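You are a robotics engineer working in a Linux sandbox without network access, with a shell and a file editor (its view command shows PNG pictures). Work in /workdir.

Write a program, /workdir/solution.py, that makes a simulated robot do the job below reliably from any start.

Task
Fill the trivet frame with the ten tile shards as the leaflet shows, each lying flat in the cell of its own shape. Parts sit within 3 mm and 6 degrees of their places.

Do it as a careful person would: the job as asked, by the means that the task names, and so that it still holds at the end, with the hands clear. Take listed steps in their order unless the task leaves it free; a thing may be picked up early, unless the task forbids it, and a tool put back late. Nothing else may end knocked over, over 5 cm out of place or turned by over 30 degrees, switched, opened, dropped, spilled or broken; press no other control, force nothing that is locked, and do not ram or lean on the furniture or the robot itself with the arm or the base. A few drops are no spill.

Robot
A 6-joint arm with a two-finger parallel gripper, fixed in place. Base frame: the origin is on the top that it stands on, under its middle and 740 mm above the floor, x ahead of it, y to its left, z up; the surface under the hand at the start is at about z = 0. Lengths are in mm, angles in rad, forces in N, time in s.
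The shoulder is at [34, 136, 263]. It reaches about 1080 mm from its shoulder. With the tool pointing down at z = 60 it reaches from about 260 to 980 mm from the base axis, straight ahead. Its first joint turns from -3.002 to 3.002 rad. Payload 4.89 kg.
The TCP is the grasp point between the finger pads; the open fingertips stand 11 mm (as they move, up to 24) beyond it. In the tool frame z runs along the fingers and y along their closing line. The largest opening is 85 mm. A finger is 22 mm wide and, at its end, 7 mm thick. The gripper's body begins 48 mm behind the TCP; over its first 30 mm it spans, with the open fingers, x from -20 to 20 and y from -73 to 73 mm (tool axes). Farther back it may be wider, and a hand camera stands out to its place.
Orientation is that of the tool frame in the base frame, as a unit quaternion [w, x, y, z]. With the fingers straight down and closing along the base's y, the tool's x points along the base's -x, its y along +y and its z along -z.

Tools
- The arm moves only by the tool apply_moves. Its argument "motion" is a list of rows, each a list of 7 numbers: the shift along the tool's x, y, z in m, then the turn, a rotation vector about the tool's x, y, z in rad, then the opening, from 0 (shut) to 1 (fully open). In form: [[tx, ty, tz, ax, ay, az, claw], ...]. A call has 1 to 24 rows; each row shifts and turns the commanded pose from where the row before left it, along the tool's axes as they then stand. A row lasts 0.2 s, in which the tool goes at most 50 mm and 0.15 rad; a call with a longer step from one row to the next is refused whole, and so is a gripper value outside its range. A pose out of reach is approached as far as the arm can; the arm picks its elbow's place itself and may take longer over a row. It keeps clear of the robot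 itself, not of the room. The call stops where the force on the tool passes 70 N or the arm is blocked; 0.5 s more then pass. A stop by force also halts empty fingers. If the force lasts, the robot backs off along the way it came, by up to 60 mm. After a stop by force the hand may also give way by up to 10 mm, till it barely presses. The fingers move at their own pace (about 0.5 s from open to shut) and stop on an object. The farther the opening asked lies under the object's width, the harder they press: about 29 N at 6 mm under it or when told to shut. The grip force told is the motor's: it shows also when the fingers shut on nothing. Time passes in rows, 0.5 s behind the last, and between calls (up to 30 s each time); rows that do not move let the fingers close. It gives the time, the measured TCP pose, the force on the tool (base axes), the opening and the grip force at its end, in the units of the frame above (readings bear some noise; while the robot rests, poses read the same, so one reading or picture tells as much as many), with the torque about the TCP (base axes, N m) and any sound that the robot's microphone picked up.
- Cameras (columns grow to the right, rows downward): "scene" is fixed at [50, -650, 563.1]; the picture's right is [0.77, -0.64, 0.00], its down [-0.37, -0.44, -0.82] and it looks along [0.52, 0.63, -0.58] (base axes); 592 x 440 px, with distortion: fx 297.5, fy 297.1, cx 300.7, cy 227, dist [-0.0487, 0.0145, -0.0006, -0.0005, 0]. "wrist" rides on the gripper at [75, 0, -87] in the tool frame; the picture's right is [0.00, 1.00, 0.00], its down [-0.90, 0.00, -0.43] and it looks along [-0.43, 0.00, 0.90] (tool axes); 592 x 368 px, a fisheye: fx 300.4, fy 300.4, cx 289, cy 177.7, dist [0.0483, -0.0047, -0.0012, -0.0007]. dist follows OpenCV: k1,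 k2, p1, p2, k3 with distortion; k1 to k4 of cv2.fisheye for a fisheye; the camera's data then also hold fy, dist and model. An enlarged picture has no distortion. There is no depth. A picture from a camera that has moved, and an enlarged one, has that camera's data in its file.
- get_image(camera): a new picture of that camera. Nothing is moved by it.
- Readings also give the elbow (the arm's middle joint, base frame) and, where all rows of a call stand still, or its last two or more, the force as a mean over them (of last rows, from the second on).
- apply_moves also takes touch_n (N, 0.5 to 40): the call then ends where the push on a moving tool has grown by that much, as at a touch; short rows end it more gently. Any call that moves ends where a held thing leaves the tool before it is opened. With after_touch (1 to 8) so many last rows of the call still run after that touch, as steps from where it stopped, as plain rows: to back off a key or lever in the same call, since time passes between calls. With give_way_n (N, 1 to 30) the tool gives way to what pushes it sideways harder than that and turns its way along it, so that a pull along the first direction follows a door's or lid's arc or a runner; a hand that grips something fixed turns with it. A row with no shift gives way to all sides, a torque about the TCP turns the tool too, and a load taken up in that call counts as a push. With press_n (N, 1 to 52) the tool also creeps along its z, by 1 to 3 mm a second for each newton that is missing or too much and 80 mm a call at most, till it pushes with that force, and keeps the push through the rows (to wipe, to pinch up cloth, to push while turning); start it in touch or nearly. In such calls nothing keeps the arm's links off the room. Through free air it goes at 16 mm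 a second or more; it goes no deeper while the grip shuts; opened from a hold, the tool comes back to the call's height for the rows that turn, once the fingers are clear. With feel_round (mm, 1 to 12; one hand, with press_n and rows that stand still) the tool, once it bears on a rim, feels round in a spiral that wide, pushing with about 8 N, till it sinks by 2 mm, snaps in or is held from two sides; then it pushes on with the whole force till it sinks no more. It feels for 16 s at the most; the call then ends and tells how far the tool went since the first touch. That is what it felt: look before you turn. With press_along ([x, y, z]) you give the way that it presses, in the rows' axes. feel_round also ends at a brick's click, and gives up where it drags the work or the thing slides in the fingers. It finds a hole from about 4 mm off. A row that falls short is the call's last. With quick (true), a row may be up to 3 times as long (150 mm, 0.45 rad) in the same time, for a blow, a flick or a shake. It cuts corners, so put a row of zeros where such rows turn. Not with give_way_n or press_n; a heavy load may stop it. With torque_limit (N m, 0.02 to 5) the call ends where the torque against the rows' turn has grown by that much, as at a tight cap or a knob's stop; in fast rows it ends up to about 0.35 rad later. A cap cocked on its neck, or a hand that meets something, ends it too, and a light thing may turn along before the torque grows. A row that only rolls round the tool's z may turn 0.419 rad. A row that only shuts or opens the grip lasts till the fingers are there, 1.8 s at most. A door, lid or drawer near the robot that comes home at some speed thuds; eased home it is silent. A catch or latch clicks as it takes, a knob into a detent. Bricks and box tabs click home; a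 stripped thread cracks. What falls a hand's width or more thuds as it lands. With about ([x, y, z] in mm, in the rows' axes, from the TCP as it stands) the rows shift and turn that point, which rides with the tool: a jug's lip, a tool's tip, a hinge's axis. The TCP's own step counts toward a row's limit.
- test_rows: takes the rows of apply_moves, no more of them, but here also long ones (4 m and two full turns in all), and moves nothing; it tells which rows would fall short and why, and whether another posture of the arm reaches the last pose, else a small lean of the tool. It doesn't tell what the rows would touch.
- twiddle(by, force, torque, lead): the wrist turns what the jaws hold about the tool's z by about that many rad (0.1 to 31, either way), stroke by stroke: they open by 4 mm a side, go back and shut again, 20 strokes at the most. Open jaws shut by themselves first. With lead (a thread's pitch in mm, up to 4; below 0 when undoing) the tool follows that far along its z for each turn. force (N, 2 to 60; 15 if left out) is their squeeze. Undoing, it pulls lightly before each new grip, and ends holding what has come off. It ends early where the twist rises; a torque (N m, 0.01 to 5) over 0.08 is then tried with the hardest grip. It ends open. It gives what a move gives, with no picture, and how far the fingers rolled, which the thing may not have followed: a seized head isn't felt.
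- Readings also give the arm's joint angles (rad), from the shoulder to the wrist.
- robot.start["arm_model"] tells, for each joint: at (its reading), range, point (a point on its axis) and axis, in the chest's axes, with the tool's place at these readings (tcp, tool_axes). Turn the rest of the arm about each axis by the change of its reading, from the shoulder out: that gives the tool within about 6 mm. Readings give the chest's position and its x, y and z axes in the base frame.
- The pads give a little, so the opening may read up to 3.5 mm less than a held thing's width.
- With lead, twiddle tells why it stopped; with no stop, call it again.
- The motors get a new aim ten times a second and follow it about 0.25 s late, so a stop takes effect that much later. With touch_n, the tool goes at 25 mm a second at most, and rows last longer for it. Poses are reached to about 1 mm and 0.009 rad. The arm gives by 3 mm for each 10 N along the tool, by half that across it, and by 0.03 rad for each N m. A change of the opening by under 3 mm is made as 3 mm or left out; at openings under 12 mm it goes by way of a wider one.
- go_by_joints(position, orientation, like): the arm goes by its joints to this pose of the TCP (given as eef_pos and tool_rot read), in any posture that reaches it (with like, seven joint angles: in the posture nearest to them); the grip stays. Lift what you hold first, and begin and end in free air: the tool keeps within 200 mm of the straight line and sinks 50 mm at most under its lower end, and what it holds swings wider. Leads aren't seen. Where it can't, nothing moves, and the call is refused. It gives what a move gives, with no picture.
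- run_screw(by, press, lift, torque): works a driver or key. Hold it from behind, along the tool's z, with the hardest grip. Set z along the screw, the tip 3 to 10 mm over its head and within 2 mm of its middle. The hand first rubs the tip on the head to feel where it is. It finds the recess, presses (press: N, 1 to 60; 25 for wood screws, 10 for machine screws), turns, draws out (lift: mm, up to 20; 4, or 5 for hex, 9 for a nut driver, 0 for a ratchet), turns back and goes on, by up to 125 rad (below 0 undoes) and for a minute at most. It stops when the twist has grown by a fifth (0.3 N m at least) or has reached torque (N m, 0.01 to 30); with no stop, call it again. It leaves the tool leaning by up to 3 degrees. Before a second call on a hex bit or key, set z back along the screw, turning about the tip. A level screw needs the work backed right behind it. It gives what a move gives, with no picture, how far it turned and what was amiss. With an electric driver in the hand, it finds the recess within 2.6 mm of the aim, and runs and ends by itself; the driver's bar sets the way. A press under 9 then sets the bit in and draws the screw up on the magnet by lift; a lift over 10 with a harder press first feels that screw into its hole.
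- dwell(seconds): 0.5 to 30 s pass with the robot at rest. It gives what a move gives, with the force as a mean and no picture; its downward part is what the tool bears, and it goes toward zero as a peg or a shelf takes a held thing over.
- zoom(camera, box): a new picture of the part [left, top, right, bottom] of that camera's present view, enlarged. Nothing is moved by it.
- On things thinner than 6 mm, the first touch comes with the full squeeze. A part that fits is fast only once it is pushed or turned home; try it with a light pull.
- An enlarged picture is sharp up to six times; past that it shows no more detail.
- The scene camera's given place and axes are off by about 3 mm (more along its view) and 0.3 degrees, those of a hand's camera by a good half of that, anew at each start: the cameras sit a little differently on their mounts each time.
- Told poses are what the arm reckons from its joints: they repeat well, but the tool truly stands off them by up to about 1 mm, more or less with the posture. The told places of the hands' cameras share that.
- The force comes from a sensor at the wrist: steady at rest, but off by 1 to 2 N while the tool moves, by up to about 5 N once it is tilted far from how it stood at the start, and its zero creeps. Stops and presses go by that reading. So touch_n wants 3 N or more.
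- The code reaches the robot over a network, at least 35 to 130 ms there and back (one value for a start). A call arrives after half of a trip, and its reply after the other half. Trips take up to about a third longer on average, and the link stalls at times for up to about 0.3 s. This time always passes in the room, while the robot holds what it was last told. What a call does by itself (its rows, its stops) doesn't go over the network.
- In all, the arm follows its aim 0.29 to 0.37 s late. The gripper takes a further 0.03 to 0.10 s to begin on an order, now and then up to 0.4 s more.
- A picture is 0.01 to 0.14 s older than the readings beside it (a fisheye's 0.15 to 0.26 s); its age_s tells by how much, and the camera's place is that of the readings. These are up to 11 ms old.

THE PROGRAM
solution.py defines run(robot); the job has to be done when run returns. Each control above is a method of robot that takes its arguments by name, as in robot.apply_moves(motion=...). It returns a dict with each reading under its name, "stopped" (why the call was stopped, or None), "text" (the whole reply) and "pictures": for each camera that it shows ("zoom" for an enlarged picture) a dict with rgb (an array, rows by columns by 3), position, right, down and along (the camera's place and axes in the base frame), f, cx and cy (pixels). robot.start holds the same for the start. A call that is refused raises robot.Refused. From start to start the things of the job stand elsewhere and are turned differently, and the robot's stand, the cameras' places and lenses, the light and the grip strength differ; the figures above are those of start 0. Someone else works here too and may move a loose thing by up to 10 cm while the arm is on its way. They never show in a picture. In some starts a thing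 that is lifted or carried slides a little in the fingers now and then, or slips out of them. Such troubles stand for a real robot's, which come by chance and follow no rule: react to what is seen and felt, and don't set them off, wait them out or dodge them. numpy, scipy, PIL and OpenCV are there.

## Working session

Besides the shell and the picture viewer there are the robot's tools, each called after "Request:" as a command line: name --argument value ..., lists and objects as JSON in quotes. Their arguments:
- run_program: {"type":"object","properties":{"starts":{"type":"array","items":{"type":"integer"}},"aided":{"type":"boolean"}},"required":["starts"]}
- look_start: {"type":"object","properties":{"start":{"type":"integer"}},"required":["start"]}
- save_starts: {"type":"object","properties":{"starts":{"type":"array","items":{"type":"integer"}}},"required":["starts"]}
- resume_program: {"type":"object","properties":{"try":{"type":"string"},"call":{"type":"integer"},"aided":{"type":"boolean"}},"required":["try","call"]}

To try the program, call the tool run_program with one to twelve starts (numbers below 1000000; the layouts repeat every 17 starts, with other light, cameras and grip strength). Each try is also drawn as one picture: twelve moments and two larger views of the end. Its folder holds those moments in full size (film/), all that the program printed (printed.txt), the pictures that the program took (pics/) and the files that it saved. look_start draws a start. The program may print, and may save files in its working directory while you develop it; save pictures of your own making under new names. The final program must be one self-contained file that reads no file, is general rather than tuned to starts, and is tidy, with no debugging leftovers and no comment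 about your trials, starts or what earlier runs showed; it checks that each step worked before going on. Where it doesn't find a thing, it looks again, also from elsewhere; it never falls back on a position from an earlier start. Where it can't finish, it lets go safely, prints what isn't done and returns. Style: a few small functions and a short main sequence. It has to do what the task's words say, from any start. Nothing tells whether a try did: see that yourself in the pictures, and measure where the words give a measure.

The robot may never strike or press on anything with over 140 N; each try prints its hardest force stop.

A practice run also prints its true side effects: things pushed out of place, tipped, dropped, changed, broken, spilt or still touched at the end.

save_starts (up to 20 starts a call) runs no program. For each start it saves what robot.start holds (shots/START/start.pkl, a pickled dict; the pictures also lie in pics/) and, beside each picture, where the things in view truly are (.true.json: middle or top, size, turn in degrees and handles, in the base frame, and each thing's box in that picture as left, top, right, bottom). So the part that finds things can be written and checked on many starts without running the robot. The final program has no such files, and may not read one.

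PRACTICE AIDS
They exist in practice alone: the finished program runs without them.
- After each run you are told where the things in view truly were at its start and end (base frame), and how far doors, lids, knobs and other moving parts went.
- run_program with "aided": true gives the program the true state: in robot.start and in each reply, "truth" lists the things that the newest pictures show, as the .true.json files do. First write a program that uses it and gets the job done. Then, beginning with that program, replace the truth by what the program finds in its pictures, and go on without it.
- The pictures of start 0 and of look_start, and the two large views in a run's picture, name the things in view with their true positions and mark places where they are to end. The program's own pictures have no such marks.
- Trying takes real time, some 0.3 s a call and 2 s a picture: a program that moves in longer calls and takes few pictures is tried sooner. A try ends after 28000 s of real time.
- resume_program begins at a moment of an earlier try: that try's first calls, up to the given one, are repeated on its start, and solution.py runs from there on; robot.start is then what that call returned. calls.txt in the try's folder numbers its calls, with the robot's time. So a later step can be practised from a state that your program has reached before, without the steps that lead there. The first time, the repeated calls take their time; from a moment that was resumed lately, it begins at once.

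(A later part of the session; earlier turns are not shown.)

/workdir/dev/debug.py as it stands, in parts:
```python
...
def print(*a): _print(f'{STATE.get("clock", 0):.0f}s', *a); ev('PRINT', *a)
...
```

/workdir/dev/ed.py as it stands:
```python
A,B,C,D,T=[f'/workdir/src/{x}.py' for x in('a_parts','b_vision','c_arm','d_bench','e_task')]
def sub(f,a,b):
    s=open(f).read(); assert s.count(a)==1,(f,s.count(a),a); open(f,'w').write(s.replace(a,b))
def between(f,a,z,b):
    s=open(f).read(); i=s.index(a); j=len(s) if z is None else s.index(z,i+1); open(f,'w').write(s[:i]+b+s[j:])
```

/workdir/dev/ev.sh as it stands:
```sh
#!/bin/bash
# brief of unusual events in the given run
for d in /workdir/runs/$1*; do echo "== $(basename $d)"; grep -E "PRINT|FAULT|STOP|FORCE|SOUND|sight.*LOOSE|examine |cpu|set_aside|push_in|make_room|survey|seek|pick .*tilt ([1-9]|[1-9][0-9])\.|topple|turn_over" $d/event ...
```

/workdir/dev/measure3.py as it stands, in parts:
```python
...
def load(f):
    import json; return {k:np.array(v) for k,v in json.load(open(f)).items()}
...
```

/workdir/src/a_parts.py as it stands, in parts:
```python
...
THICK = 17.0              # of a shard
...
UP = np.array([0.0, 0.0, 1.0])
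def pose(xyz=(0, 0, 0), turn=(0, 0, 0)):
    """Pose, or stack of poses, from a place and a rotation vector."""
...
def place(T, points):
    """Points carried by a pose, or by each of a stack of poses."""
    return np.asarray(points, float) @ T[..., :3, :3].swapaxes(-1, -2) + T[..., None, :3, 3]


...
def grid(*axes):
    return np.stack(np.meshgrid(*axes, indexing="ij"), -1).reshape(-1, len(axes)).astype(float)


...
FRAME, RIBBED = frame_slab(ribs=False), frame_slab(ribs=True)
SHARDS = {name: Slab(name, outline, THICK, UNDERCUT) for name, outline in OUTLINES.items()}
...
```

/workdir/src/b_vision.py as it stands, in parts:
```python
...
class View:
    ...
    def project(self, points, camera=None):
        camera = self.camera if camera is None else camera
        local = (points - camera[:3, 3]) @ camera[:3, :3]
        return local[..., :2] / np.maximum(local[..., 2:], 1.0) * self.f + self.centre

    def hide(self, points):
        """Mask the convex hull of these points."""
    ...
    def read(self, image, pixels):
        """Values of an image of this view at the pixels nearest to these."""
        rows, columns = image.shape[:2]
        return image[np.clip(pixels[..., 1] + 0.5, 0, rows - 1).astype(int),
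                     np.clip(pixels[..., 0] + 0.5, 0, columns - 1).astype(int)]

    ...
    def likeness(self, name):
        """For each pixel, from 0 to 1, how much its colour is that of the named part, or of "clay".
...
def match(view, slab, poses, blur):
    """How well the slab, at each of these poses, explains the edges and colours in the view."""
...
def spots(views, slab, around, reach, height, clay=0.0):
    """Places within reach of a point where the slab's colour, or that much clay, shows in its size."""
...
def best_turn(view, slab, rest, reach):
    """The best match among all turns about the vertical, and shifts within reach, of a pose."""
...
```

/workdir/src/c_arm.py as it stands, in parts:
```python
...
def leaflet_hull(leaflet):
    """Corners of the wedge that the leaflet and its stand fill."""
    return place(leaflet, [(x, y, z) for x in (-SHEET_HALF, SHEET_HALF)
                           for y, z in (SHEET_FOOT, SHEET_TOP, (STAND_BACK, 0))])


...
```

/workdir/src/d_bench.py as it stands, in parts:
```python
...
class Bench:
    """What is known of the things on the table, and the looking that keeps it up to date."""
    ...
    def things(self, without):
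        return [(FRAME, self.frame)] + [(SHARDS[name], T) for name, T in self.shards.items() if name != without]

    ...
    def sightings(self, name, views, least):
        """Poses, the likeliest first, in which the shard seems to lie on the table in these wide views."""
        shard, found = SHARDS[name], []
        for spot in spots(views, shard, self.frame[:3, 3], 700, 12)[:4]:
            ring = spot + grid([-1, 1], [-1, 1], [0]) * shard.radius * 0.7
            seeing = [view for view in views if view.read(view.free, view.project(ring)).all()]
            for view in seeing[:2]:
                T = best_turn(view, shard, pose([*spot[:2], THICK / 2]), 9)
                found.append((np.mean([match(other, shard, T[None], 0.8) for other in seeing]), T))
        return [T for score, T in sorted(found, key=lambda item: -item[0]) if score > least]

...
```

```bash
cd /workdir; ls runs/016_start1011; awk '$1>=285 && $1<=520' runs/016_start1011/events.txt | cut -c1-190 | head -90
```

```text
calls.txt
events.txt
film
film.png
log.pkl
pics
printed.txt
solution.py
  289   #54 sight black [ 429.9 -400.9    8.5] yaw 87.7 tilt 0.0 d [0.3 0.4 0. ] [ 0.   0.  -1.2] near 0.63 far 0.64 sup 1.00  
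  289 pick black [ 429.9 -408.9   34.9] yaw 90.5 tilt 0.0  w 33 o 45
  296   #55 measure_hold black [ 429.8 -401.1   54.4] yaw 87.5 tilt 0.3 d [-0.   0.   0.4] [ 0.2 -0.1  0.3] near 0.69 far 0.70 sup 1.00  
  296   opening 34.1
  298 STOP stopped in row 9: the held thing left the tool [410.7, -536.2, 77.4] 24.1 [-0.2, 0.9, 0.2]
  298 PRINT black shard: stopped in row 9: the held thing left the tool
  298 recover [ 410.7 -536.2   77.4] 24.1
  301 seek black [ 410.8 -536.3   84.9] 84.8
  303 examine black [ 417.1 -532.3  220.2] 84.8
  318   #57 <genexpr> black [ 427.4 -475.     8.5] yaw 6.2 tilt 0.0 d [  9.4   1.  -11.5] [-0.   0.   6.2] near 0.55 far 0.49 sup 0.93  
  318   #57 <genexpr> black [ 427.4 -475.     8.5] yaw 6.3 tilt 0.0 d [-0.8  0.4 -0.5] [3.2 2.2 0.1] near 0.55 far 0.56 sup 0.93  
  318   #57 <genexpr> black [ 427.4 -475.     8.5] yaw 6.2 tilt 0.0 d [-0.   0.3 -0.2] [4.7 3.3 1. ] near 0.55 far 0.55 sup 0.93  
  336   #62 sight black [ 427.3 -474.7    8.5] yaw 6.1 tilt 0.0 d [-0.   0.3  0. ] [ 0.  -0.  -0.2] near 0.61 far 0.64 sup 1.00  
  339   #63 sight black [ 427.8 -475.1    8.5] yaw 6.0 tilt 0.0 d [ 0.4 -0.4  0. ] [-0.  -0.  -0.1] near 0.58 far 0.60 sup 1.00  
  343   #64 sight black [ 427.6 -474.8    8.5] yaw 6.0 tilt 0.0 d [-0.2  0.3  0. ] [0. 0. 0.] near 0.61 far 0.63 sup 1.00  
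  346   #65 sight black [ 427.6 -474.9    8.5] yaw 6.1 tilt 0.0 d [ 0.  -0.1  0. ] [-0.  -0.   0.1] near 0.58 far 0.60 sup 1.00  
  349   #66 sight black [ 427.8 -474.7    8.5] yaw 6.0 tilt 0.0 d [0.2 0.3 0. ] [ 0.   0.  -0.1] near 0.61 far 0.63 sup 1.00  
  352   #67 sight black [ 427.2 -474.9    8.5] yaw 6.2 tilt 0.0 d [-0.6 -0.2  0. ] [-0.  -0.   0.1] near 0.63 far 0.64 sup 1.00  
  352 PRINT black shard: it keeps moving
  352 recover [ 442.7 -472.2   72.7] 84.8
  357   #68 sight black [ 427.9 -474.7    8.5] yaw 6.1 tilt 0.0 d [0.6 0.1 0. ] [ 0.   0.  -0.1] near 0.62 far 0.63 sup 1.00  
  360   #69 sight black [ 427.7 -474.9    8.5] yaw 6.1 tilt 0.0 d [-0.2 -0.1  0. ] [-0.  -0.   0.1] near 0.59 far 0.60 sup 1.00  
  363   #70 sight black [ 427.7 -474.6    8.5] yaw 5.9 tilt 0.0 d [0.  0.2 0. ] [ 0.   0.  -0.2] near 0.61 far 0.63 sup 1.00  
  366   #71 sight black [ 427.4 -474.9    8.5] yaw 6.2 tilt 0.0 d [-0.3 -0.2  0. ] [-0.  -0.   0.3] near 0.63 far 0.64 sup 1.00  
  369   #72 sight black [ 427.6 -474.8    8.5] yaw 6.1 tilt 0.0 d [0.3 0.1 0. ] [ 0.   0.  -0.1] near 0.62 far 0.63 sup 1.00  
  372   #73 sight black [ 427.6 -475.2    8.5] yaw 6.1 tilt 0.0 d [-0.1 -0.4  0. ] [-0. -0.  0.] near 0.58 far 0.61 sup 1.00  
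  372 PRINT black shard: it keeps moving
  372 recover [ 434.9 -470.6   75.1] 84.8
  377   #74 sight black [ 427.5 -474.6    8.5] yaw 5.9 tilt 0.0 d [-0.   0.5  0. ] [ 0.   0.  -0.2] near 0.62 far 0.63 sup 1.00  
  380   #75 sight black [ 427.7 -474.9    8.5] yaw 6.1 tilt 0.0 d [ 0.1 -0.2  0. ] [ 0.  -0.   0.1] near 0.62 far 0.65 sup 1.00  
  383   #76 sight black [ 427.8 -474.9    8.5] yaw 5.9 tilt 0.0 d [0.1 0.  0. ] [-0.   0.  -0.2] near 0.61 far 0.63 sup 1.00  
  386   #77 sight black [ 427.5 -474.9    8.5] yaw 6.1 tilt 0.0 d [-0.2 -0.   0. ] [-0.  -0.   0.2] near 0.59 far 0.60 sup 1.00  
  389   #78 sight black [ 427.6 -474.5    8.5] yaw 6.1 tilt 0.0 d [0.1 0.3 0. ] [ 0.  0. -0.] near 0.63 far 0.63 sup 1.00  
  392   #79 sight black [ 427.6 -474.8    8.5] yaw 6.1 tilt 0.0 d [-0.  -0.3  0. ] [ 0.  0. -0.] near 0.63 far 0.65 sup 1.00  
  392 PRINT black shard: it keeps moving
  392 recover [ 442.1 -472.    71.9] 84.8
  397   #80 sight black [ 427.3 -474.8    8.5] yaw 6.1 tilt 0.0 d [-0.2 -0.   0. ] [-0. -0.  0.] near 0.58 far 0.60 sup 1.00  
  400   #81 sight black [ 427.6 -474.8    8.5] yaw 6.1 tilt 0.0 d [0.3 0.  0. ] [ 0.  0. -0.] near 0.62 far 0.63 sup 1.00  
  403   #82 sight black [ 427.7 -475.     8.5] yaw 6.1 tilt 0.0 d [ 0.1 -0.2  0. ] [-0. -0. -0.] near 0.58 far 0.60 sup 1.00  
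  406   #83 sight black [ 427.8 -474.9    8.5] yaw 5.9 tilt 0.0 d [0.1 0.1 0. ] [ 0.   0.  -0.1] near 0.62 far 0.63 sup 1.00  
  406 pick black [ 441.9 -463.7   25.5] yaw 38.5 tilt 50.0  w 33 o 74
  413   #84 measure_hold black [ 416.3 -477.    50.5] yaw 22.6 tilt 8.1 d [-11.9  -1.4  -2.8] [ 5.8 -5.6 16.8] near 0.22 far 0.57 sup 1.00 LOOSE 
  413   opening 43.6
  413 set_aside [ 441.8 -464.5   70.1] 43.6
  420 release at [ 0.   0.   1.7 -0.   0.  -0. ] tips z 3.7
  424   #85 sight black [ 409.4 -415.4    8.5] yaw 30.4 tilt 0.0 d [0.  0.2 0. ] [-0.  0.  0.] near 0.67 far 0.68 sup 1.00  
  428   #86 sight black [ 408.9 -415.7    8.5] yaw 30.6 tilt 0.0 d [-0.5 -0.3  0. ] [ 0.  -0.   0.2] near 0.59 far 0.60 sup 1.00  
  428 pick black [ 402.2 -420.1   34.9] yaw 33.4 tilt 0.0  w 33 o 45
  434   #87 measure_hold black [ 409.  -416.    53.4] yaw 30.4 tilt 0.2 d [ 0.2 -0.3  0.2] [ 0.1 -0.3 -0.1] near 0.64 far 0.64 sup 1.00  
  434   opening 33.5
  437   #88 frame [ 0.  -0.4 -0. ] 0.29 0.35
  437 PRINT black shard: the frame has moved
  437 recover [ 387.8 -601.9   77.7] 33.5
  437 set_aside [ 387.8 -601.9   77.7] 33.5
  442 STOP stopped in row 8: the held thing left the tool [422.2, -314.8, 46.5] 24.4 [0.0, 0.8, -0.7]
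  442 release at [ 0.   0.  11.4 -0.1  0.2  0. ] tips z 22.6
  447 survey [ 422.3 -315.1   91.6] 84.8
  488 frame [ 354.3 -590.2   11. ] yaw -6.2 tilt 0.0 mount [ 1.2  0.8 -1.3 -2.   1.6  0.1] leaflet [ 680.  -511.4    0. ] yaw -91.3 tilt 0.0
  488 white [ 412. -541.] -6; purple [ 352. -538.] -6; red [ 306. -529.] -6; green [ 396. -572.] -6; black [ 434. -314.] -1; yellow [ 310. -363.] -32; grey [ 111. -633.] -3; pink [ 204. -760
  496   #102 sight black [ 432.6 -315.     8.5] yaw -2.0 tilt 0.0 d [-1.6 -0.8  0. ] [-0.  -0.  -0.6] near 0.59 far 0.62 sup 1.00  
  496 pick black [ 424.6 -315.1   34.9] yaw 0.8 tilt 0.0  w 33 o 45
  502   #103 measure_hold black [ 432.2 -315.6   53.8] yaw -1.5 tilt 0.5 d [-0.1 -1.   0.4] [ 0.1 -0.6 -0.1] near 0.64 far 0.65 sup 1.00  
  502   opening 34.1
  505   #104 frame [-0.1 -0.  -0.1] 0.69 1.00
  505   #105 measure_hold black [ 394.4 -607.5   52.2] yaw -6.0 tilt 0.4 d [0.2 0.5 0.1] [-0.1  0.2 -0. ] near 0.56 far 0.59 sup 0.96  
  510 release at [-0.1  0.1  6.4  0.3 -0.1 -0.4] tips z 32.7
  516   #106 sight black [ 395.6 -608.5   25. ] yaw -6.8 tilt 0.2 d [ 0.3 -0.7  0.5] [-0.1 -0.2 -0.7] near 0.52 far 0.57 sup 1.00  
  519   #107 sight yellow [ 309.6 -364.8    8.5] yaw -32.6 tilt 0.0 d [-0.1 -1.5  0. ] [ 0.  -0.  -1.1] near 0.53 far 0.60 sup 1.00  
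  519 pick yellow [ 304.6 -371.    34.5] yaw 46.3 tilt 0.0  w 37 o 49
```

```bash
cd /workdir && dev/ev.sh 016_start1003 150 30; dev/ev.sh 016_start1006 150 30;  dev/ev.sh 016_start1012 150 30; dev/ev.sh 016_start1017 150 30
```

```text
== 016_start1003
    0 survey [ 448.  -219.9  312.2] 85.3
   84 STOP stopped in row 5: the held thing left the tool [469.0, -175.9, 80.4] 18.3 [-0.3, 0.2, 0.0]
   84 PRINT white shard: stopped in row 5: the held thing left the tool
   86 seek white [ 469.4 -175.5   85. ] 85.3
   88 examine white [ 460.7 -173.   220.3] 85.3
  197 pick black [348.1  20.9  31.6] yaw -36.1 tilt 10.0  w 33 o 45
  203 set_aside [347.8  20.6  76.7] 33.6
  244   #48 sight black [ 643.8 -156.3   29.3] yaw -41.8 tilt 3.1 d [-1.2  0.5  4.8] [ 2.9  1.1 -0.1] near 0.51 far 0.60 sup 1.00 LOOSE 
  244 examine black [ 639.9 -152.7  100.8] 85.3
  297   #58 sight yellow [ 605.6 -102.9   27.5] yaw -42.5 tilt 3.1 d [-1.2 -0.3  3. ] [ 0.4 -3.1 -0.7] near 0.53 far 0.61 sup 1.00 LOOSE 
  297 examine yellow [ 601.3 -107.5  100.1] 84.7
  330 seek grey [ 601.4 -107.9  101.6] 84.7
  344 examine grey [ 621.7 -118.3  480.6] 84.7
  382 examine grey [ 498.4 -329.4  480.3] 84.7
  407 examine grey [ 198.7 -520.   479.7] 84.7
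  429 examine grey [600.7  99.7 479.9] 84.7
  516   #103 sight pink [ 630.1 -196.9   27.1] yaw -41.4 tilt 0.7 d [0.5 0.9 2.5] [ 0.6 -0.3  0.3] near 0.52 far 0.61 sup 0.96 LOOSE 
  516 examine pink [ 640.8 -206.6   99.5] 85.3
  567   #113 sight orange [ 595.  -162.3   28.3] yaw -41.9 tilt 3.2 d [-1.6  0.7  3.8] [ 3.1 -0.9 -0.2] near 0.53 far 0.61 sup 1.00 LOOSE 
  567 examine orange [ 602.9 -168.9  100.4] 85.3
  642 PRINT All ten shards lie in their cells.
  642 cpu 134 real 806 calls 240 pics 132
== 016_start1006
    0 survey [ 424.9 -412.3  249. ] 85.1
  183   #38 sight yellow [ 627.1 -413.     9.8] yaw -10.7 tilt 2.8 d [-0.4  1.9  1.3] [-2.7  0.3 -0.2] near 0.56 far 0.64 sup 1.00 LOOSE 
  183 examine yellow [ 625.2 -423.2   79.1] 84.7
  242   #47 sight yellow [ 436.2 -262.3   27.7] yaw -175.9 tilt 1.6 d [ 0.  -1.7  3.2] [-0.9  1.3 -0.2] near 0.52 far 0.61 sup 0.98 LOOSE 
  242 examine yellow [ 437.8 -250.8  100.9] 85.1
  282 pick grey [ 305.5 -121.    30.3] yaw -81.9 tilt 20.0  w 36 o 48
  289 set_aside [ 305.  -120.4   76. ] 35.6
  373 STOP stopped in row 6: the held thing left the tool [579.5, -275.2, 78.3] 29.9 [0.6, -0.3, 0.6]
  373 PRINT orange shard: stopped in row 6: the held thing left the tool
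  376 seek orange [ 579.7 -275.2   85. ] 84.7
  378 examine orange [ 587.9 -278.4  219.5] 84.7
  418 PRINT orange shard: the fingers did not close on it
  423 examine orange [ 672.6 -296.5   78.9] 84.7
  440 seek orange [ 679.6 -300.1  103.4] 84.7
  444 examine orange [ 680.3 -300.4  220.2] 84.7
  507 STOP stopped in row 4: the held thing left the tool [538.1, -104.2, 80.0] 24.0 [0.1, -0.3, 0.1]
  507 PRINT blue shard: stopped in row 4: the held thing left the tool
  510 seek blue [ 537.9 -104.1   84.9] 85.1
  512 examine blue [543.8 -98.3 219.9] 85.1
  584 PRINT All ten shards lie in their cells.
  584 cpu 125 real 733 calls 230 pics 112
== 016_start1012
    0 survey [  92.1 -578.2  256.1] 85.3
   52 examine green [ 634.7 -508.1   81.3] 85.3
   67 seek green [ 627.5 -507.6  104.5] 85.3
   72 examine green [ 627.2 -508.3  221.6] 85.3
  128   #30 sight white [ 803.  -452.2   10.1] yaw 67.1 tilt 0.7 d [-0.4 -3.8  1.6] [ 0.5 -0.4  0. ] near 0.53 far 0.62 sup 1.00 LOOSE 
  128 examine white [ 798.6 -455.1   80. ] 85.3
  182 seek purple [ 551.8 -125.5  102.1] 84.8
  211 examine purple [ 499.  -328.9  480.6] 84.8
  335   #72 sight yellow [ 634.2 -160.3   27.9] yaw 117.3 tilt 0.7 d [ 1.4 -0.8  3.3] [ 0.7  0.2 -0.5] near 0.50 far 0.60 sup 1.00 LOOSE 
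  335 examine yellow [ 639.2 -155.3  102. ] 85.3
  497 PRINT All ten shards lie in their cells.
  497 cpu 116 real 652 calls 196 pics 106
== 016_start1017
    0 survey [ 265.7 -460.6  331.2] 85.2
  193   #38 sight yellow [ 178.9 -699.8   10.1] yaw -91.9 tilt 1.2 d [ 0.4 -0.1  1.6] [ 0.6  1.  -0.1] near 0.53 far 0.62 sup 1.00 LOOSE 
  193 examine yellow [ 171.3 -699.1   80.6] 85.2
  236 STOP stopped in row 5: the held thing left the tool [305.8, -588.1, 78.2] 28.4 [0.0, 0.7, -0.3]
  236 PRINT yellow shard: stopped in row 5: the held thing left the tool
  238 seek yellow [ 305.8 -588.    85.4] 85.2
  240 examine yellow [ 305.6 -587.6  219.5] 85.2
  334 PRINT pink shard: the fingers did not close on it
  338 examine pink [ 598.2 -579.8   80.2] 84.8
  354 seek pink [ 590.  -581.7  103.2] 85.2
  358 examine pink [ 589.8 -581.4  220.6] 85.2
  414 pick orange [ 456.6 -874.7   29.4] yaw -105.5 tilt 20.0  w 44 o 56
  422 set_aside [ 456.4 -874.7   74.6] 44.4
  509 PRINT All ten shards lie in their cells.
  509 cpu 107 real 680 calls 210 pics 100
```

```bash
cd /workdir && sed -n 1,4p runs/016_start1003/events.txt | cut -c1-260; awk '$1>=325 && $1<=460' runs/016_start1003/events.txt | cut -c1-170; sed -n 1,12p runs/016_start1012/events.txt | cut -c1-260; python3 - <<'E'
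import pickle,numpy as np,cv2
L=pickle.load(open('runs/016_start1003/log.pkl','rb'))
ims=[cv2.resize(l['pic']['rgb'][:,:,::-1],(780,int(780*l['pic']['rgb'].shape[0]/l['pic']['rgb'].shape[1]))) for l in L[1:5]]
h=max(i.shape[0] for i in ims); ims=[cv2.copyMakeBorder(i,0,h-i.shape[0],0,0,0) for i in ims]
cv2.imwrite('view/a.png',np.vstack([np.hstack(ims[:2]),np.hstack(ims[2:])])); print([l['tag'] for l in L[:6]])
E
```

```text
    0 survey [ 448.  -219.9  312.2] 85.3
   40 frame [ 622.  -118.7   11. ] yaw -41.8 tilt 0.0 mount [-1.1  0.3 -1.8 -0.8 -2.2  0. ] leaflet [835.7 100.3   0. ] yaw -50.3 tilt 0.0
   40 green [567.  66.] 13; white [ 415. -172.] 138; purple [ 912. -272.] -85; red [ 780. -471.] 71; black [338.  29.] 141; yellow [480. -17.] -85; pink [ 747. -258.] 72; orange [ 514. -257.] -12; blue [ 615. -460.] -146;
   52   #13 sight green [565.8  66.9   8.5] yaw 13.8 tilt 0.0 d [-0.9  1.2  0. ] [ 0.  -0.   0.6] near 0.62 far 0.62 sup 1.00  
  330 seek grey [ 601.4 -107.9  101.6] 84.7
  344 examine grey [ 621.7 -118.3  480.6] 84.7
  361   #68 <genexpr> grey [695.5 471.3   8.5] yaw -128.9 tilt 0.0 d [ 3.  10.4  0. ] [-0.  -0.   3.1] near 0.26 far 0.25 sup 0.49  
  382 examine grey [ 498.4 -329.4  480.3] 84.7
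  387   #77 <genexpr> grey [169.8  54.1   8.5] yaw -82.8 tilt 0.0 d [-3.9 -4.5  0. ] [0.  0.  6.1] near 0.17 far 0.23 sup 0.28  
  387   #77 <genexpr> grey [205.3  89.2  35.7] yaw 137.4 tilt 126.3 d [-0.1  3.2  0.9] [2.3 0.3 0.7] near 0.22 far 0.32 sup 0.82 LOOSE 
  387   #77 <genexpr> grey [195.9  69.5  21.1] yaw 9.8 tilt 43.3 d [-0.3 -0.3  0.2] [1.8 2.2 2.9] near 0.18 far 0.29 sup 0.58 LOOSE 
  407 examine grey [ 198.7 -520.   479.7] 84.7
  412   #82 <genexpr> grey [ 575.5 -767.3    8.5] yaw 67.4 tilt 0.0 d [-2.2  3.1  0. ] [-0.  0.  4.] near 0.29 far 0.30 sup 0.58  
  429 examine grey [600.7  99.7 479.9] 84.7
  445   #87 <genexpr> grey [ 814.  -106.9    8.5] yaw -129.4 tilt 0.0 d [ 1.6 -1.1  0. ] [-0.  -0.  -0.4] near 0.55 far 0.58 sup 0.98  
  445   #87 <genexpr> grey [ 814.  -106.8    8.5] yaw -129.4 tilt 0.0 d [ 0.4 -0.  -1.2] [-0.4  0.2  0.5] near 0.55 far 0.58 sup 0.98  
  445   #87 <genexpr> grey [ 814.  -106.9    8.5] yaw -129.4 tilt 0.0 d [-0.3 -0.1 -1.2] [-1.   3.   0.1] near 0.55 far 0.58 sup 0.98  
  458   #92 sight grey [ 813.9 -106.9    8.5] yaw -129.3 tilt 0.0 d [-0.1 -0.1  0. ] [-0.   0.   0.1] near 0.59 far 0.61 sup 1.00  
  458 pick grey [ 807.5 -102.1   34.7] yaw 138.0 tilt 0.0  w 36 o 48
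    0 survey [  92.1 -578.2  256.1] 85.3
   40 frame [ 624.1 -139.2   11. ] yaw 117.9 tilt 0.0 mount [ 0.3  0.6  2.5 -2.5 -0.1 -0.3] leaflet [ 452.8 -667.5    0. ] yaw -180.0 tilt 0.0
   40 green [ 626. -508.] -5; white [ 803. -448.] 67; red [ 458. -453.] 73; black [ 608. -397.] 50; yellow [ 426. -353.] 168; grey [ 293. -257.] -90; pink [ 449. -202.] -152; orange [ 715. -321.] -158; blue [ 208. -393.] -38;
   52   #13 sight green [ 625.5 -508.4    8.5] yaw -4.0 tilt 0.0 d [-0.9 -0.4  0. ] [0.  0.  1.3] near 0.16 far 0.17 sup 0.16  
   52 examine green [ 634.7 -508.1   81.3] 85.3
   67   #14 <genexpr> green [ 626.4 -505.3    8.5] yaw -6.5 tilt 0.0 d [-0.   2.7  0. ] [ 0.   0.  -1.2] near 0.12 far 0.12 sup 0.08  
   67 seek green [ 627.5 -507.6  104.5] 85.3
   72 examine green [ 627.2 -508.3  221.6] 85.3
   85   #20 <genexpr> green [ 712.3 -477.7    8.5] yaw 5.7 tilt 0.0 d [  6.7  -1.  -11.5] [-0.  -0.   5.7] near 0.58 far 0.55 sup 0.93  
   85   #20 <genexpr> green [ 712.4 -477.7    8.5] yaw 5.7 tilt 0.0 d [ 0.3 -0.3 -0.7] [ 1.1 -1.4 -0.8] near 0.58 far 0.60 sup 0.94  
   85   #20 <genexpr> green [ 712.4 -477.7    8.5] yaw 5.7 tilt 0.0 d [-0.  -0.3 -1.1] [1.5 2.1 0.1] near 0.58 far 0.60 sup 0.94  
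  102   #25 sight green [ 712.4 -478.1    8.5] yaw 5.9 tilt 0.0 d [ 0.1 -0.3  0. ] [ 0.  -0.   0.1] near 0.58 far 0.61 sup 0.86  
['overlook', 'overlook', 'overlook', 'overlook', 'overlook', 'circle']
```

View /workdir/view/a.png

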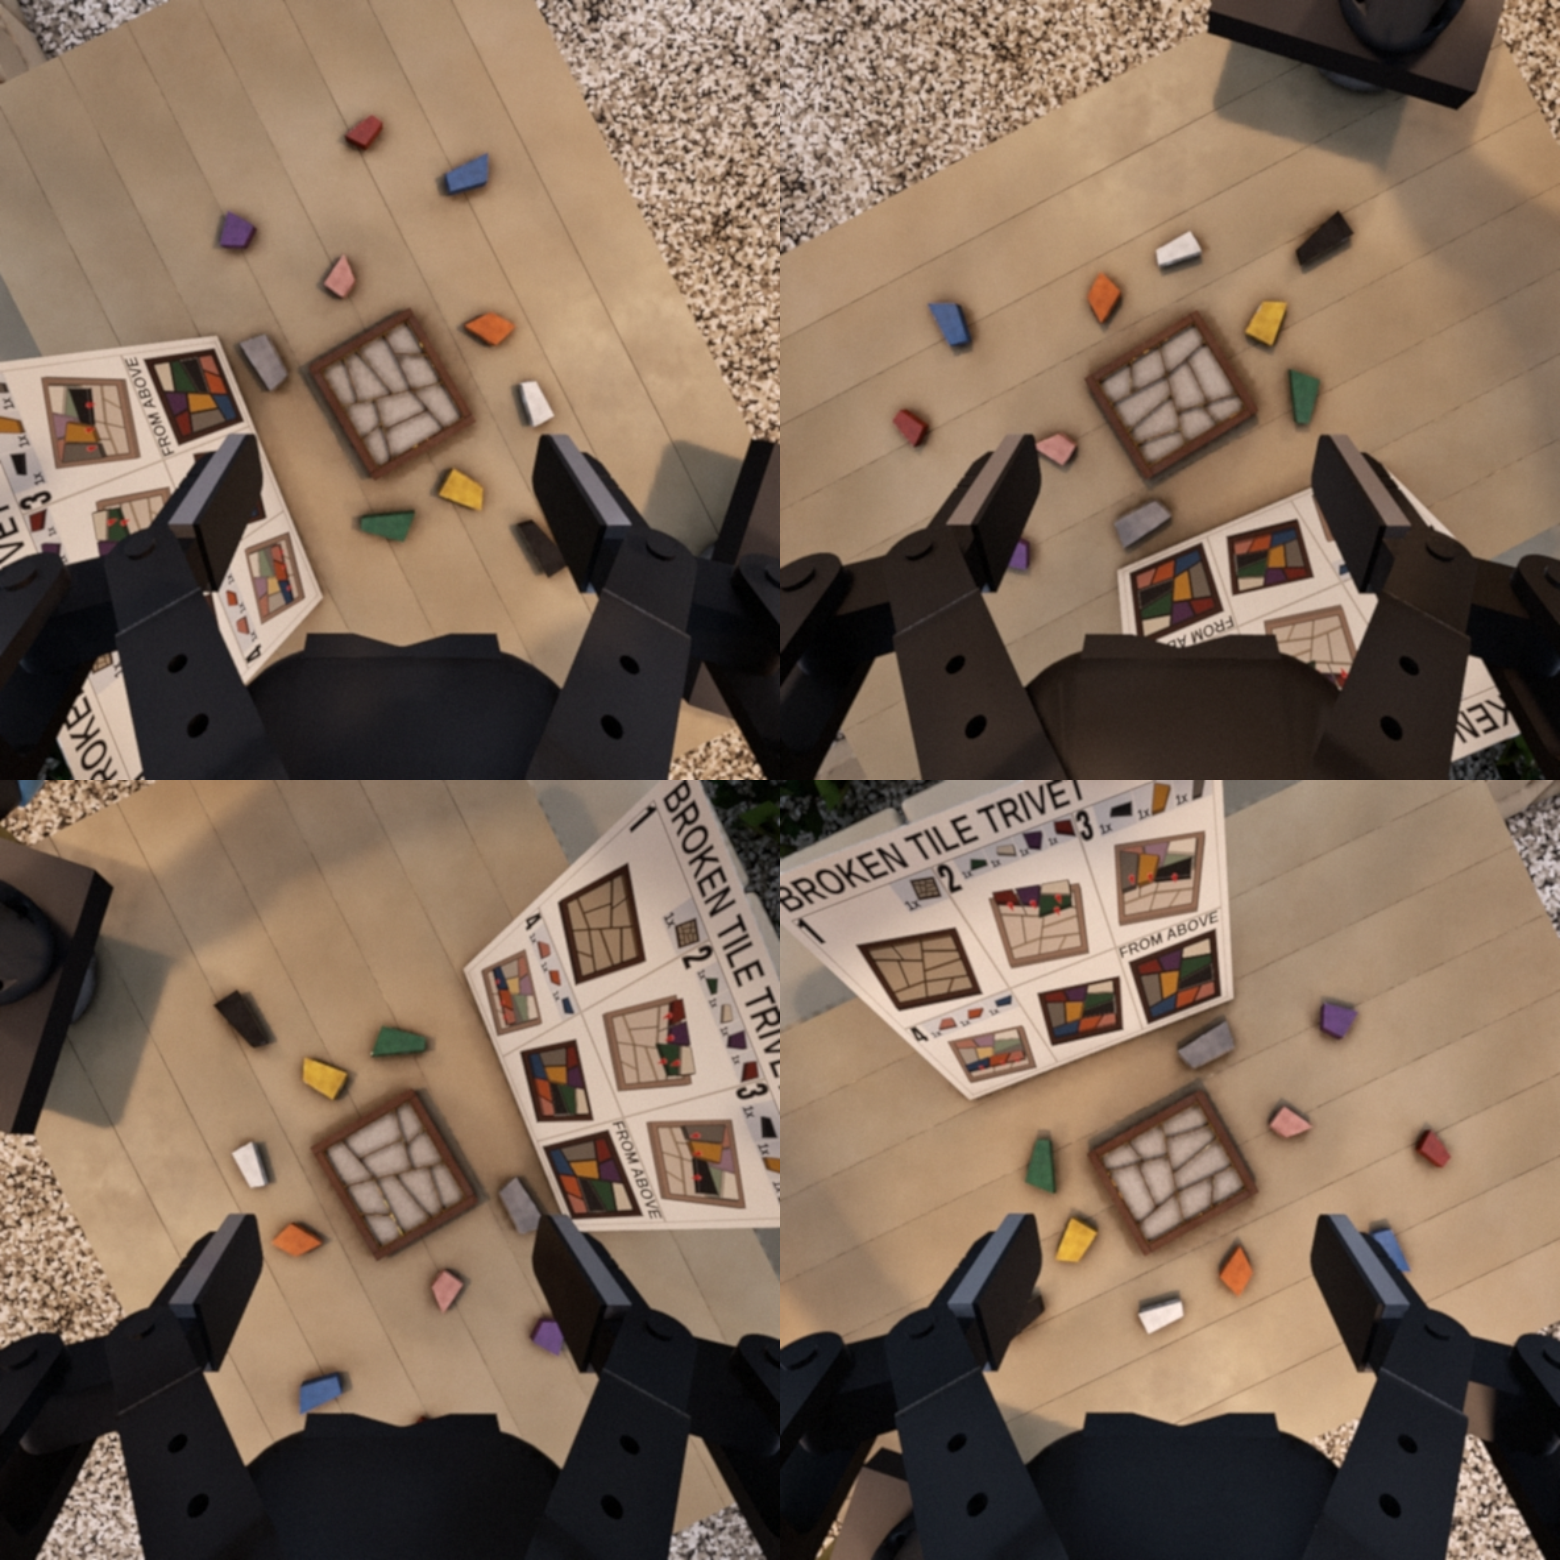

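```bash
cd /workdir && cat > dev/t22.py <<'E'
# survey sightings on logged runs
exec(open('dev/t18.py').read().split("if __name__=='__main__':\n  np.set")[0]); exec(open('src/c_arm.py').read()+open('src/d_bench.py').read())
for d in sys.argv[1:]:
    try: L=pickle.load(open(f'{d}/log.pkl','rb'))
    except Exception: continue
    s=int(d.split('start')[1]); T=things(s); k=next((i for i,l in enumerate(L) if l['tag']=='circle'),None); l=next((l for l in L if l['frame'] is not None),None)
    if l is None: continue
    me=l['me'] if int(d[5:8])>=16 else np.zeros(6)
    vs=[mk(o,l['tone'],o['aim'],me) for o in L[max(1,k-4):k]]
    for v in vs:
        v.hide(place(l['frame'],FRAME.corners))
        if l['leaflet'] is not None: v.hide(leaflet_hull(l['leaflet']))
    b=Bench.__new__(Bench); b.frame=l['frame']; out=[]
    for n in SHARDS:
        f=b.sightings(n,vs,0.4); e=norm(f[0][:2,3]-T[n]['centre'][:2]) if f else None
        if e is None: out.append(f'{n}:none')
        elif e>15 or abs((yaw(f[0])-T[n]['yaw']+180)%360-180)>8: out.append(f'{n}:WRONG{e:.0f}/{yaw(f[0])-T[n]["yaw"]:.0f}')
    print(d[5:],s%17,*out,flush=True)
E
run(){ (python3 dev/t22.py runs/016* runs/010* > /tmp/a.txt 2>&1 & python3 dev/t22.py runs/011* runs/013* runs/015* > /tmp/b.txt 2>&1; wait); cat /tmp/a.txt /tmp/b.txt | awk 'NF>2'; cat /tmp/a.txt /tmp/b.txt | wc -l; }
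time run
python3 - <<'E'
exec(open('dev/ed.py').read())
sub(D,'''            ring = spot + grid([-1, 1], [-1, 1], [0]) * shard.radius * 0.7
            seeing = [view for view in views if view.read(view.free, view.project(ring)).all()]
''','''            patch = spot + grid([-1, 0, 1], [-1, 0, 1], [0]) * shard.radius * 0.6
            shown = [view.read(view.free, view.project(patch)).mean() for view in views]
            seeing = [view for view, share in zip(views, shown) if share >= max(0.6, *shown)]
''')
E
echo after; run
```

```text
016_start1003 0 grey:none
016_start1012 9 purple:none
013_start34 0 grey:none
013_start417 9 purple:none
32
after
016_start1012 9 purple:none
013_start103 1 black:WRONG946/-90
013_start417 9 purple:none
32
real	1m38.261s
user	2m58.823s
sys	0m3.890s
```

```bash
cd /workdir && cat > dev/t23.py <<'E'
exec(open('dev/t18.py').read().split("if __name__=='__main__':\n  np.set")[0]); exec(open('src/c_arm.py').read()+open('src/d_bench.py').read())
R=[]
for d in sys.argv[2:]:
    try: L=pickle.load(open(f'{d}/log.pkl','rb'))
    except Exception: continue
    s=int(d.split('start')[1]); T=things(s); k=next((i for i,l in enumerate(L) if l['tag']=='circle'),None); l=next((l for l in L if l['frame'] is not None),None)
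    if l is None: continue
    me=l['me'] if int(d[5:8])>=16 else np.zeros(6)
    views=[mk(o,l['tone'],o['aim'],me) for o in L[max(1,k-4):k]]
    for v in views:
        v.hide(place(l['frame'],FRAME.corners))
        if l['leaflet'] is not None: v.hide(leaflet_hull(l['leaflet']))
    for n,shard in SHARDS.items():
        for rank,spot in enumerate(spots(views, shard, l['frame'][:3, 3], 700, 12)[:5]):
            patch = spot + grid([-1, 0, 1], [-1, 0, 1], [0]) * shard.radius * 0.6
            seeing=[v for v in views if v.read(v.free, v.project(patch)).mean()>0.75]
            if not seeing: continue
            sc=[]
            for view in seeing[:2]:
                P = best_turn(view, shard, pose([*spot[:2], THICK / 2]), 9); sc.append(np.mean([match(o, shard, P[None], 0.8) for o in seeing]))
            ring=place(pose(spot*[1,1,0], np.outer(np.arange(24)*np.pi/12, UP)), [(shard.radius+12,0,0),(shard.radius+24,0,0)]).reshape(-1,3)
            tb=np.concatenate([v.read(v.likeness('table'),v.project(ring))[v.read(v.free,v.project(ring))>0] for v in seeing])
            near=min(T,key=lambda m:norm(spot[:2]-T[m]['centre'][:2])); kind=near if norm(spot[:2]-T[near]['centre'][:2])<30 else 'none'
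            R.append((d[5:],n,kind,rank,max(sc),tb.mean(),len(seeing),spot[:2]))
pickle.dump(R,open(sys.argv[1],'wb'))
E
python3 dev/t23.py /tmp/a.pkl runs/016* runs/010* runs/012_start321 & python3 dev/t23.py /tmp/b.pkl runs/011* runs/013* runs/015*; wait
python3 - <<'E'
import pickle,numpy as np
np.set_printoptions(precision=2,suppress=True,linewidth=170)
R=pickle.load(open('/tmp/a.pkl','rb'))+pickle.load(open('/tmp/b.pkl','rb'))
for lab,f in (('true',lambda r:r[1]==r[2]),('other shard',lambda r:r[2] not in(r[1],'none')),('none',lambda r:r[2]=='none')):
    X=np.array([r[3:6] for r in R if f(r)]); print(lab,len(X)); print(np.percentile(X,[0,1,5,25,50,75,95,99,100],axis=0).T)
print(*sorted([r for r in R if r[2]=='none' and r[4]>0.3],key=lambda r:-r[4])[:14],sep='\n')
print(*sorted([r for r in R if r[2]==r[1]],key=lambda r:r[5])[:5],sep='\n')
E
```

```text
true 328
[[0.   0.   0.   0.   0.   0.   0.   1.   2.  ]
 [0.46 0.57 0.65 0.76 0.83 0.89 0.96 1.   1.02]
 [0.65 0.75 0.82 0.86 0.87 0.87 0.88 0.89 0.89]]
other shard 110
[[1.   1.   1.   3.   3.   4.   4.   4.   4.  ]
 [0.22 0.22 0.24 0.29 0.32 0.39 0.45 0.48 0.5 ]
 [0.62 0.63 0.66 0.79 0.84 0.86 0.87 0.88 0.9 ]]
none 541
[[0.   1.   1.   1.   2.   4.   4.   4.   4.  ]
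 [0.14 0.16 0.2  0.26 0.29 0.33 0.4  0.46 0.59]
 [0.   0.01 0.33 0.56 0.67 0.74 0.83 0.91 0.92]]
('016_start1019', 'blue', 'none', 1, np.float64(0.5897249379770652), np.float32(0.41313544), 1, array([-130.1 ,  282.21]))
('013_start34', 'black', 'none', 1, np.float64(0.5131516666946401), np.float32(0.18725337), 1, array([993.55, 465.82]))
('016_start1006', 'grey', 'none', 2, np.float64(0.5108247621696103), np.float32(0.65496945), 1, array([ 781.59, -764.89]))
('016_start1003', 'black', 'none', 1, np.float64(0.4861910148425007), np.float32(0.07714632), 1, array([998.22, 469.59]))
('015_start209', 'grey', 'none', 1, np.float64(0.4691788590149599), np.float32(0.58767223), 2, array([  -2.02, -712.26]))
('013_start209', 'grey', 'none', 1, np.float64(0.459332693871232), np.float32(0.47763667), 1, array([ 833.91, -724.22]))
('015_start511', 'black', 'none', 3, np.float64(0.4572212575833342), np.float32(0.40916005), 2, array([1004.38, -256.19]))
('015_start209', 'grey', 'none', 2, np.float64(0.4500333852843831), np.float32(0.47886944), 1, array([ 833.98, -720.26]))
('016_start1005', 'grey', 'none', 2, np.float64(0.44450259959925603), np.float32(0.66159594), 2, array([ 862.86, -819.17]))
('011_start1', 'black', 'none', 1, np.float64(0.43701253021326825), np.float32(0.5830651), 2, array([1006.8 , -425.27]))
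('011_start1', 'black', 'none', 4, np.float64(0.4271376570849644), np.float32(0.4147285), 2, array([1006.8 , -265.27]))
('012_start321', 'grey', 'none', 2, np.float64(0.4256272921782558), np.float32(0.579183), 1, array([ 264.29, -763.34]))
('013_start417', 'grey', 'none', 1, np.float64(0.42483004056536877), np.float32(0.8049657), 1, array([  91.59, -260.84]))
('013_start417', 'yellow', 'none', 2, np.float64(0.42195598280582963), np.float32(0.45839202), 1, array([1165.06, -559.37]))
('016_start1005', 'pink', 'pink', 0, np.float64(0.7985911866398103), np.float32(0.64646465), 3, array([ 119.2 , -278.82]))
('016_start1011', 'white', 'white', 0, np.float64(0.8982376722497869), np.float32(0.6667428), 2, array([ 136.79, -255.62]))
('013_start410', 'pink', 'pink', 0, np.float64(0.8870222901766914), np.float32(0.6985457), 3, array([ 115.54, -277.78]))
('016_start1019', 'pink', 'pink', 0, np.float64(0.8545954374769495), np.float32(0.74121785), 3, array([296.98, 245.3 ]))
('011_start16', 'orange', 'orange', 0, np.float64(0.7978972212555901), np.float32(0.7611854), 3, array([272.5, 182.9]))
```

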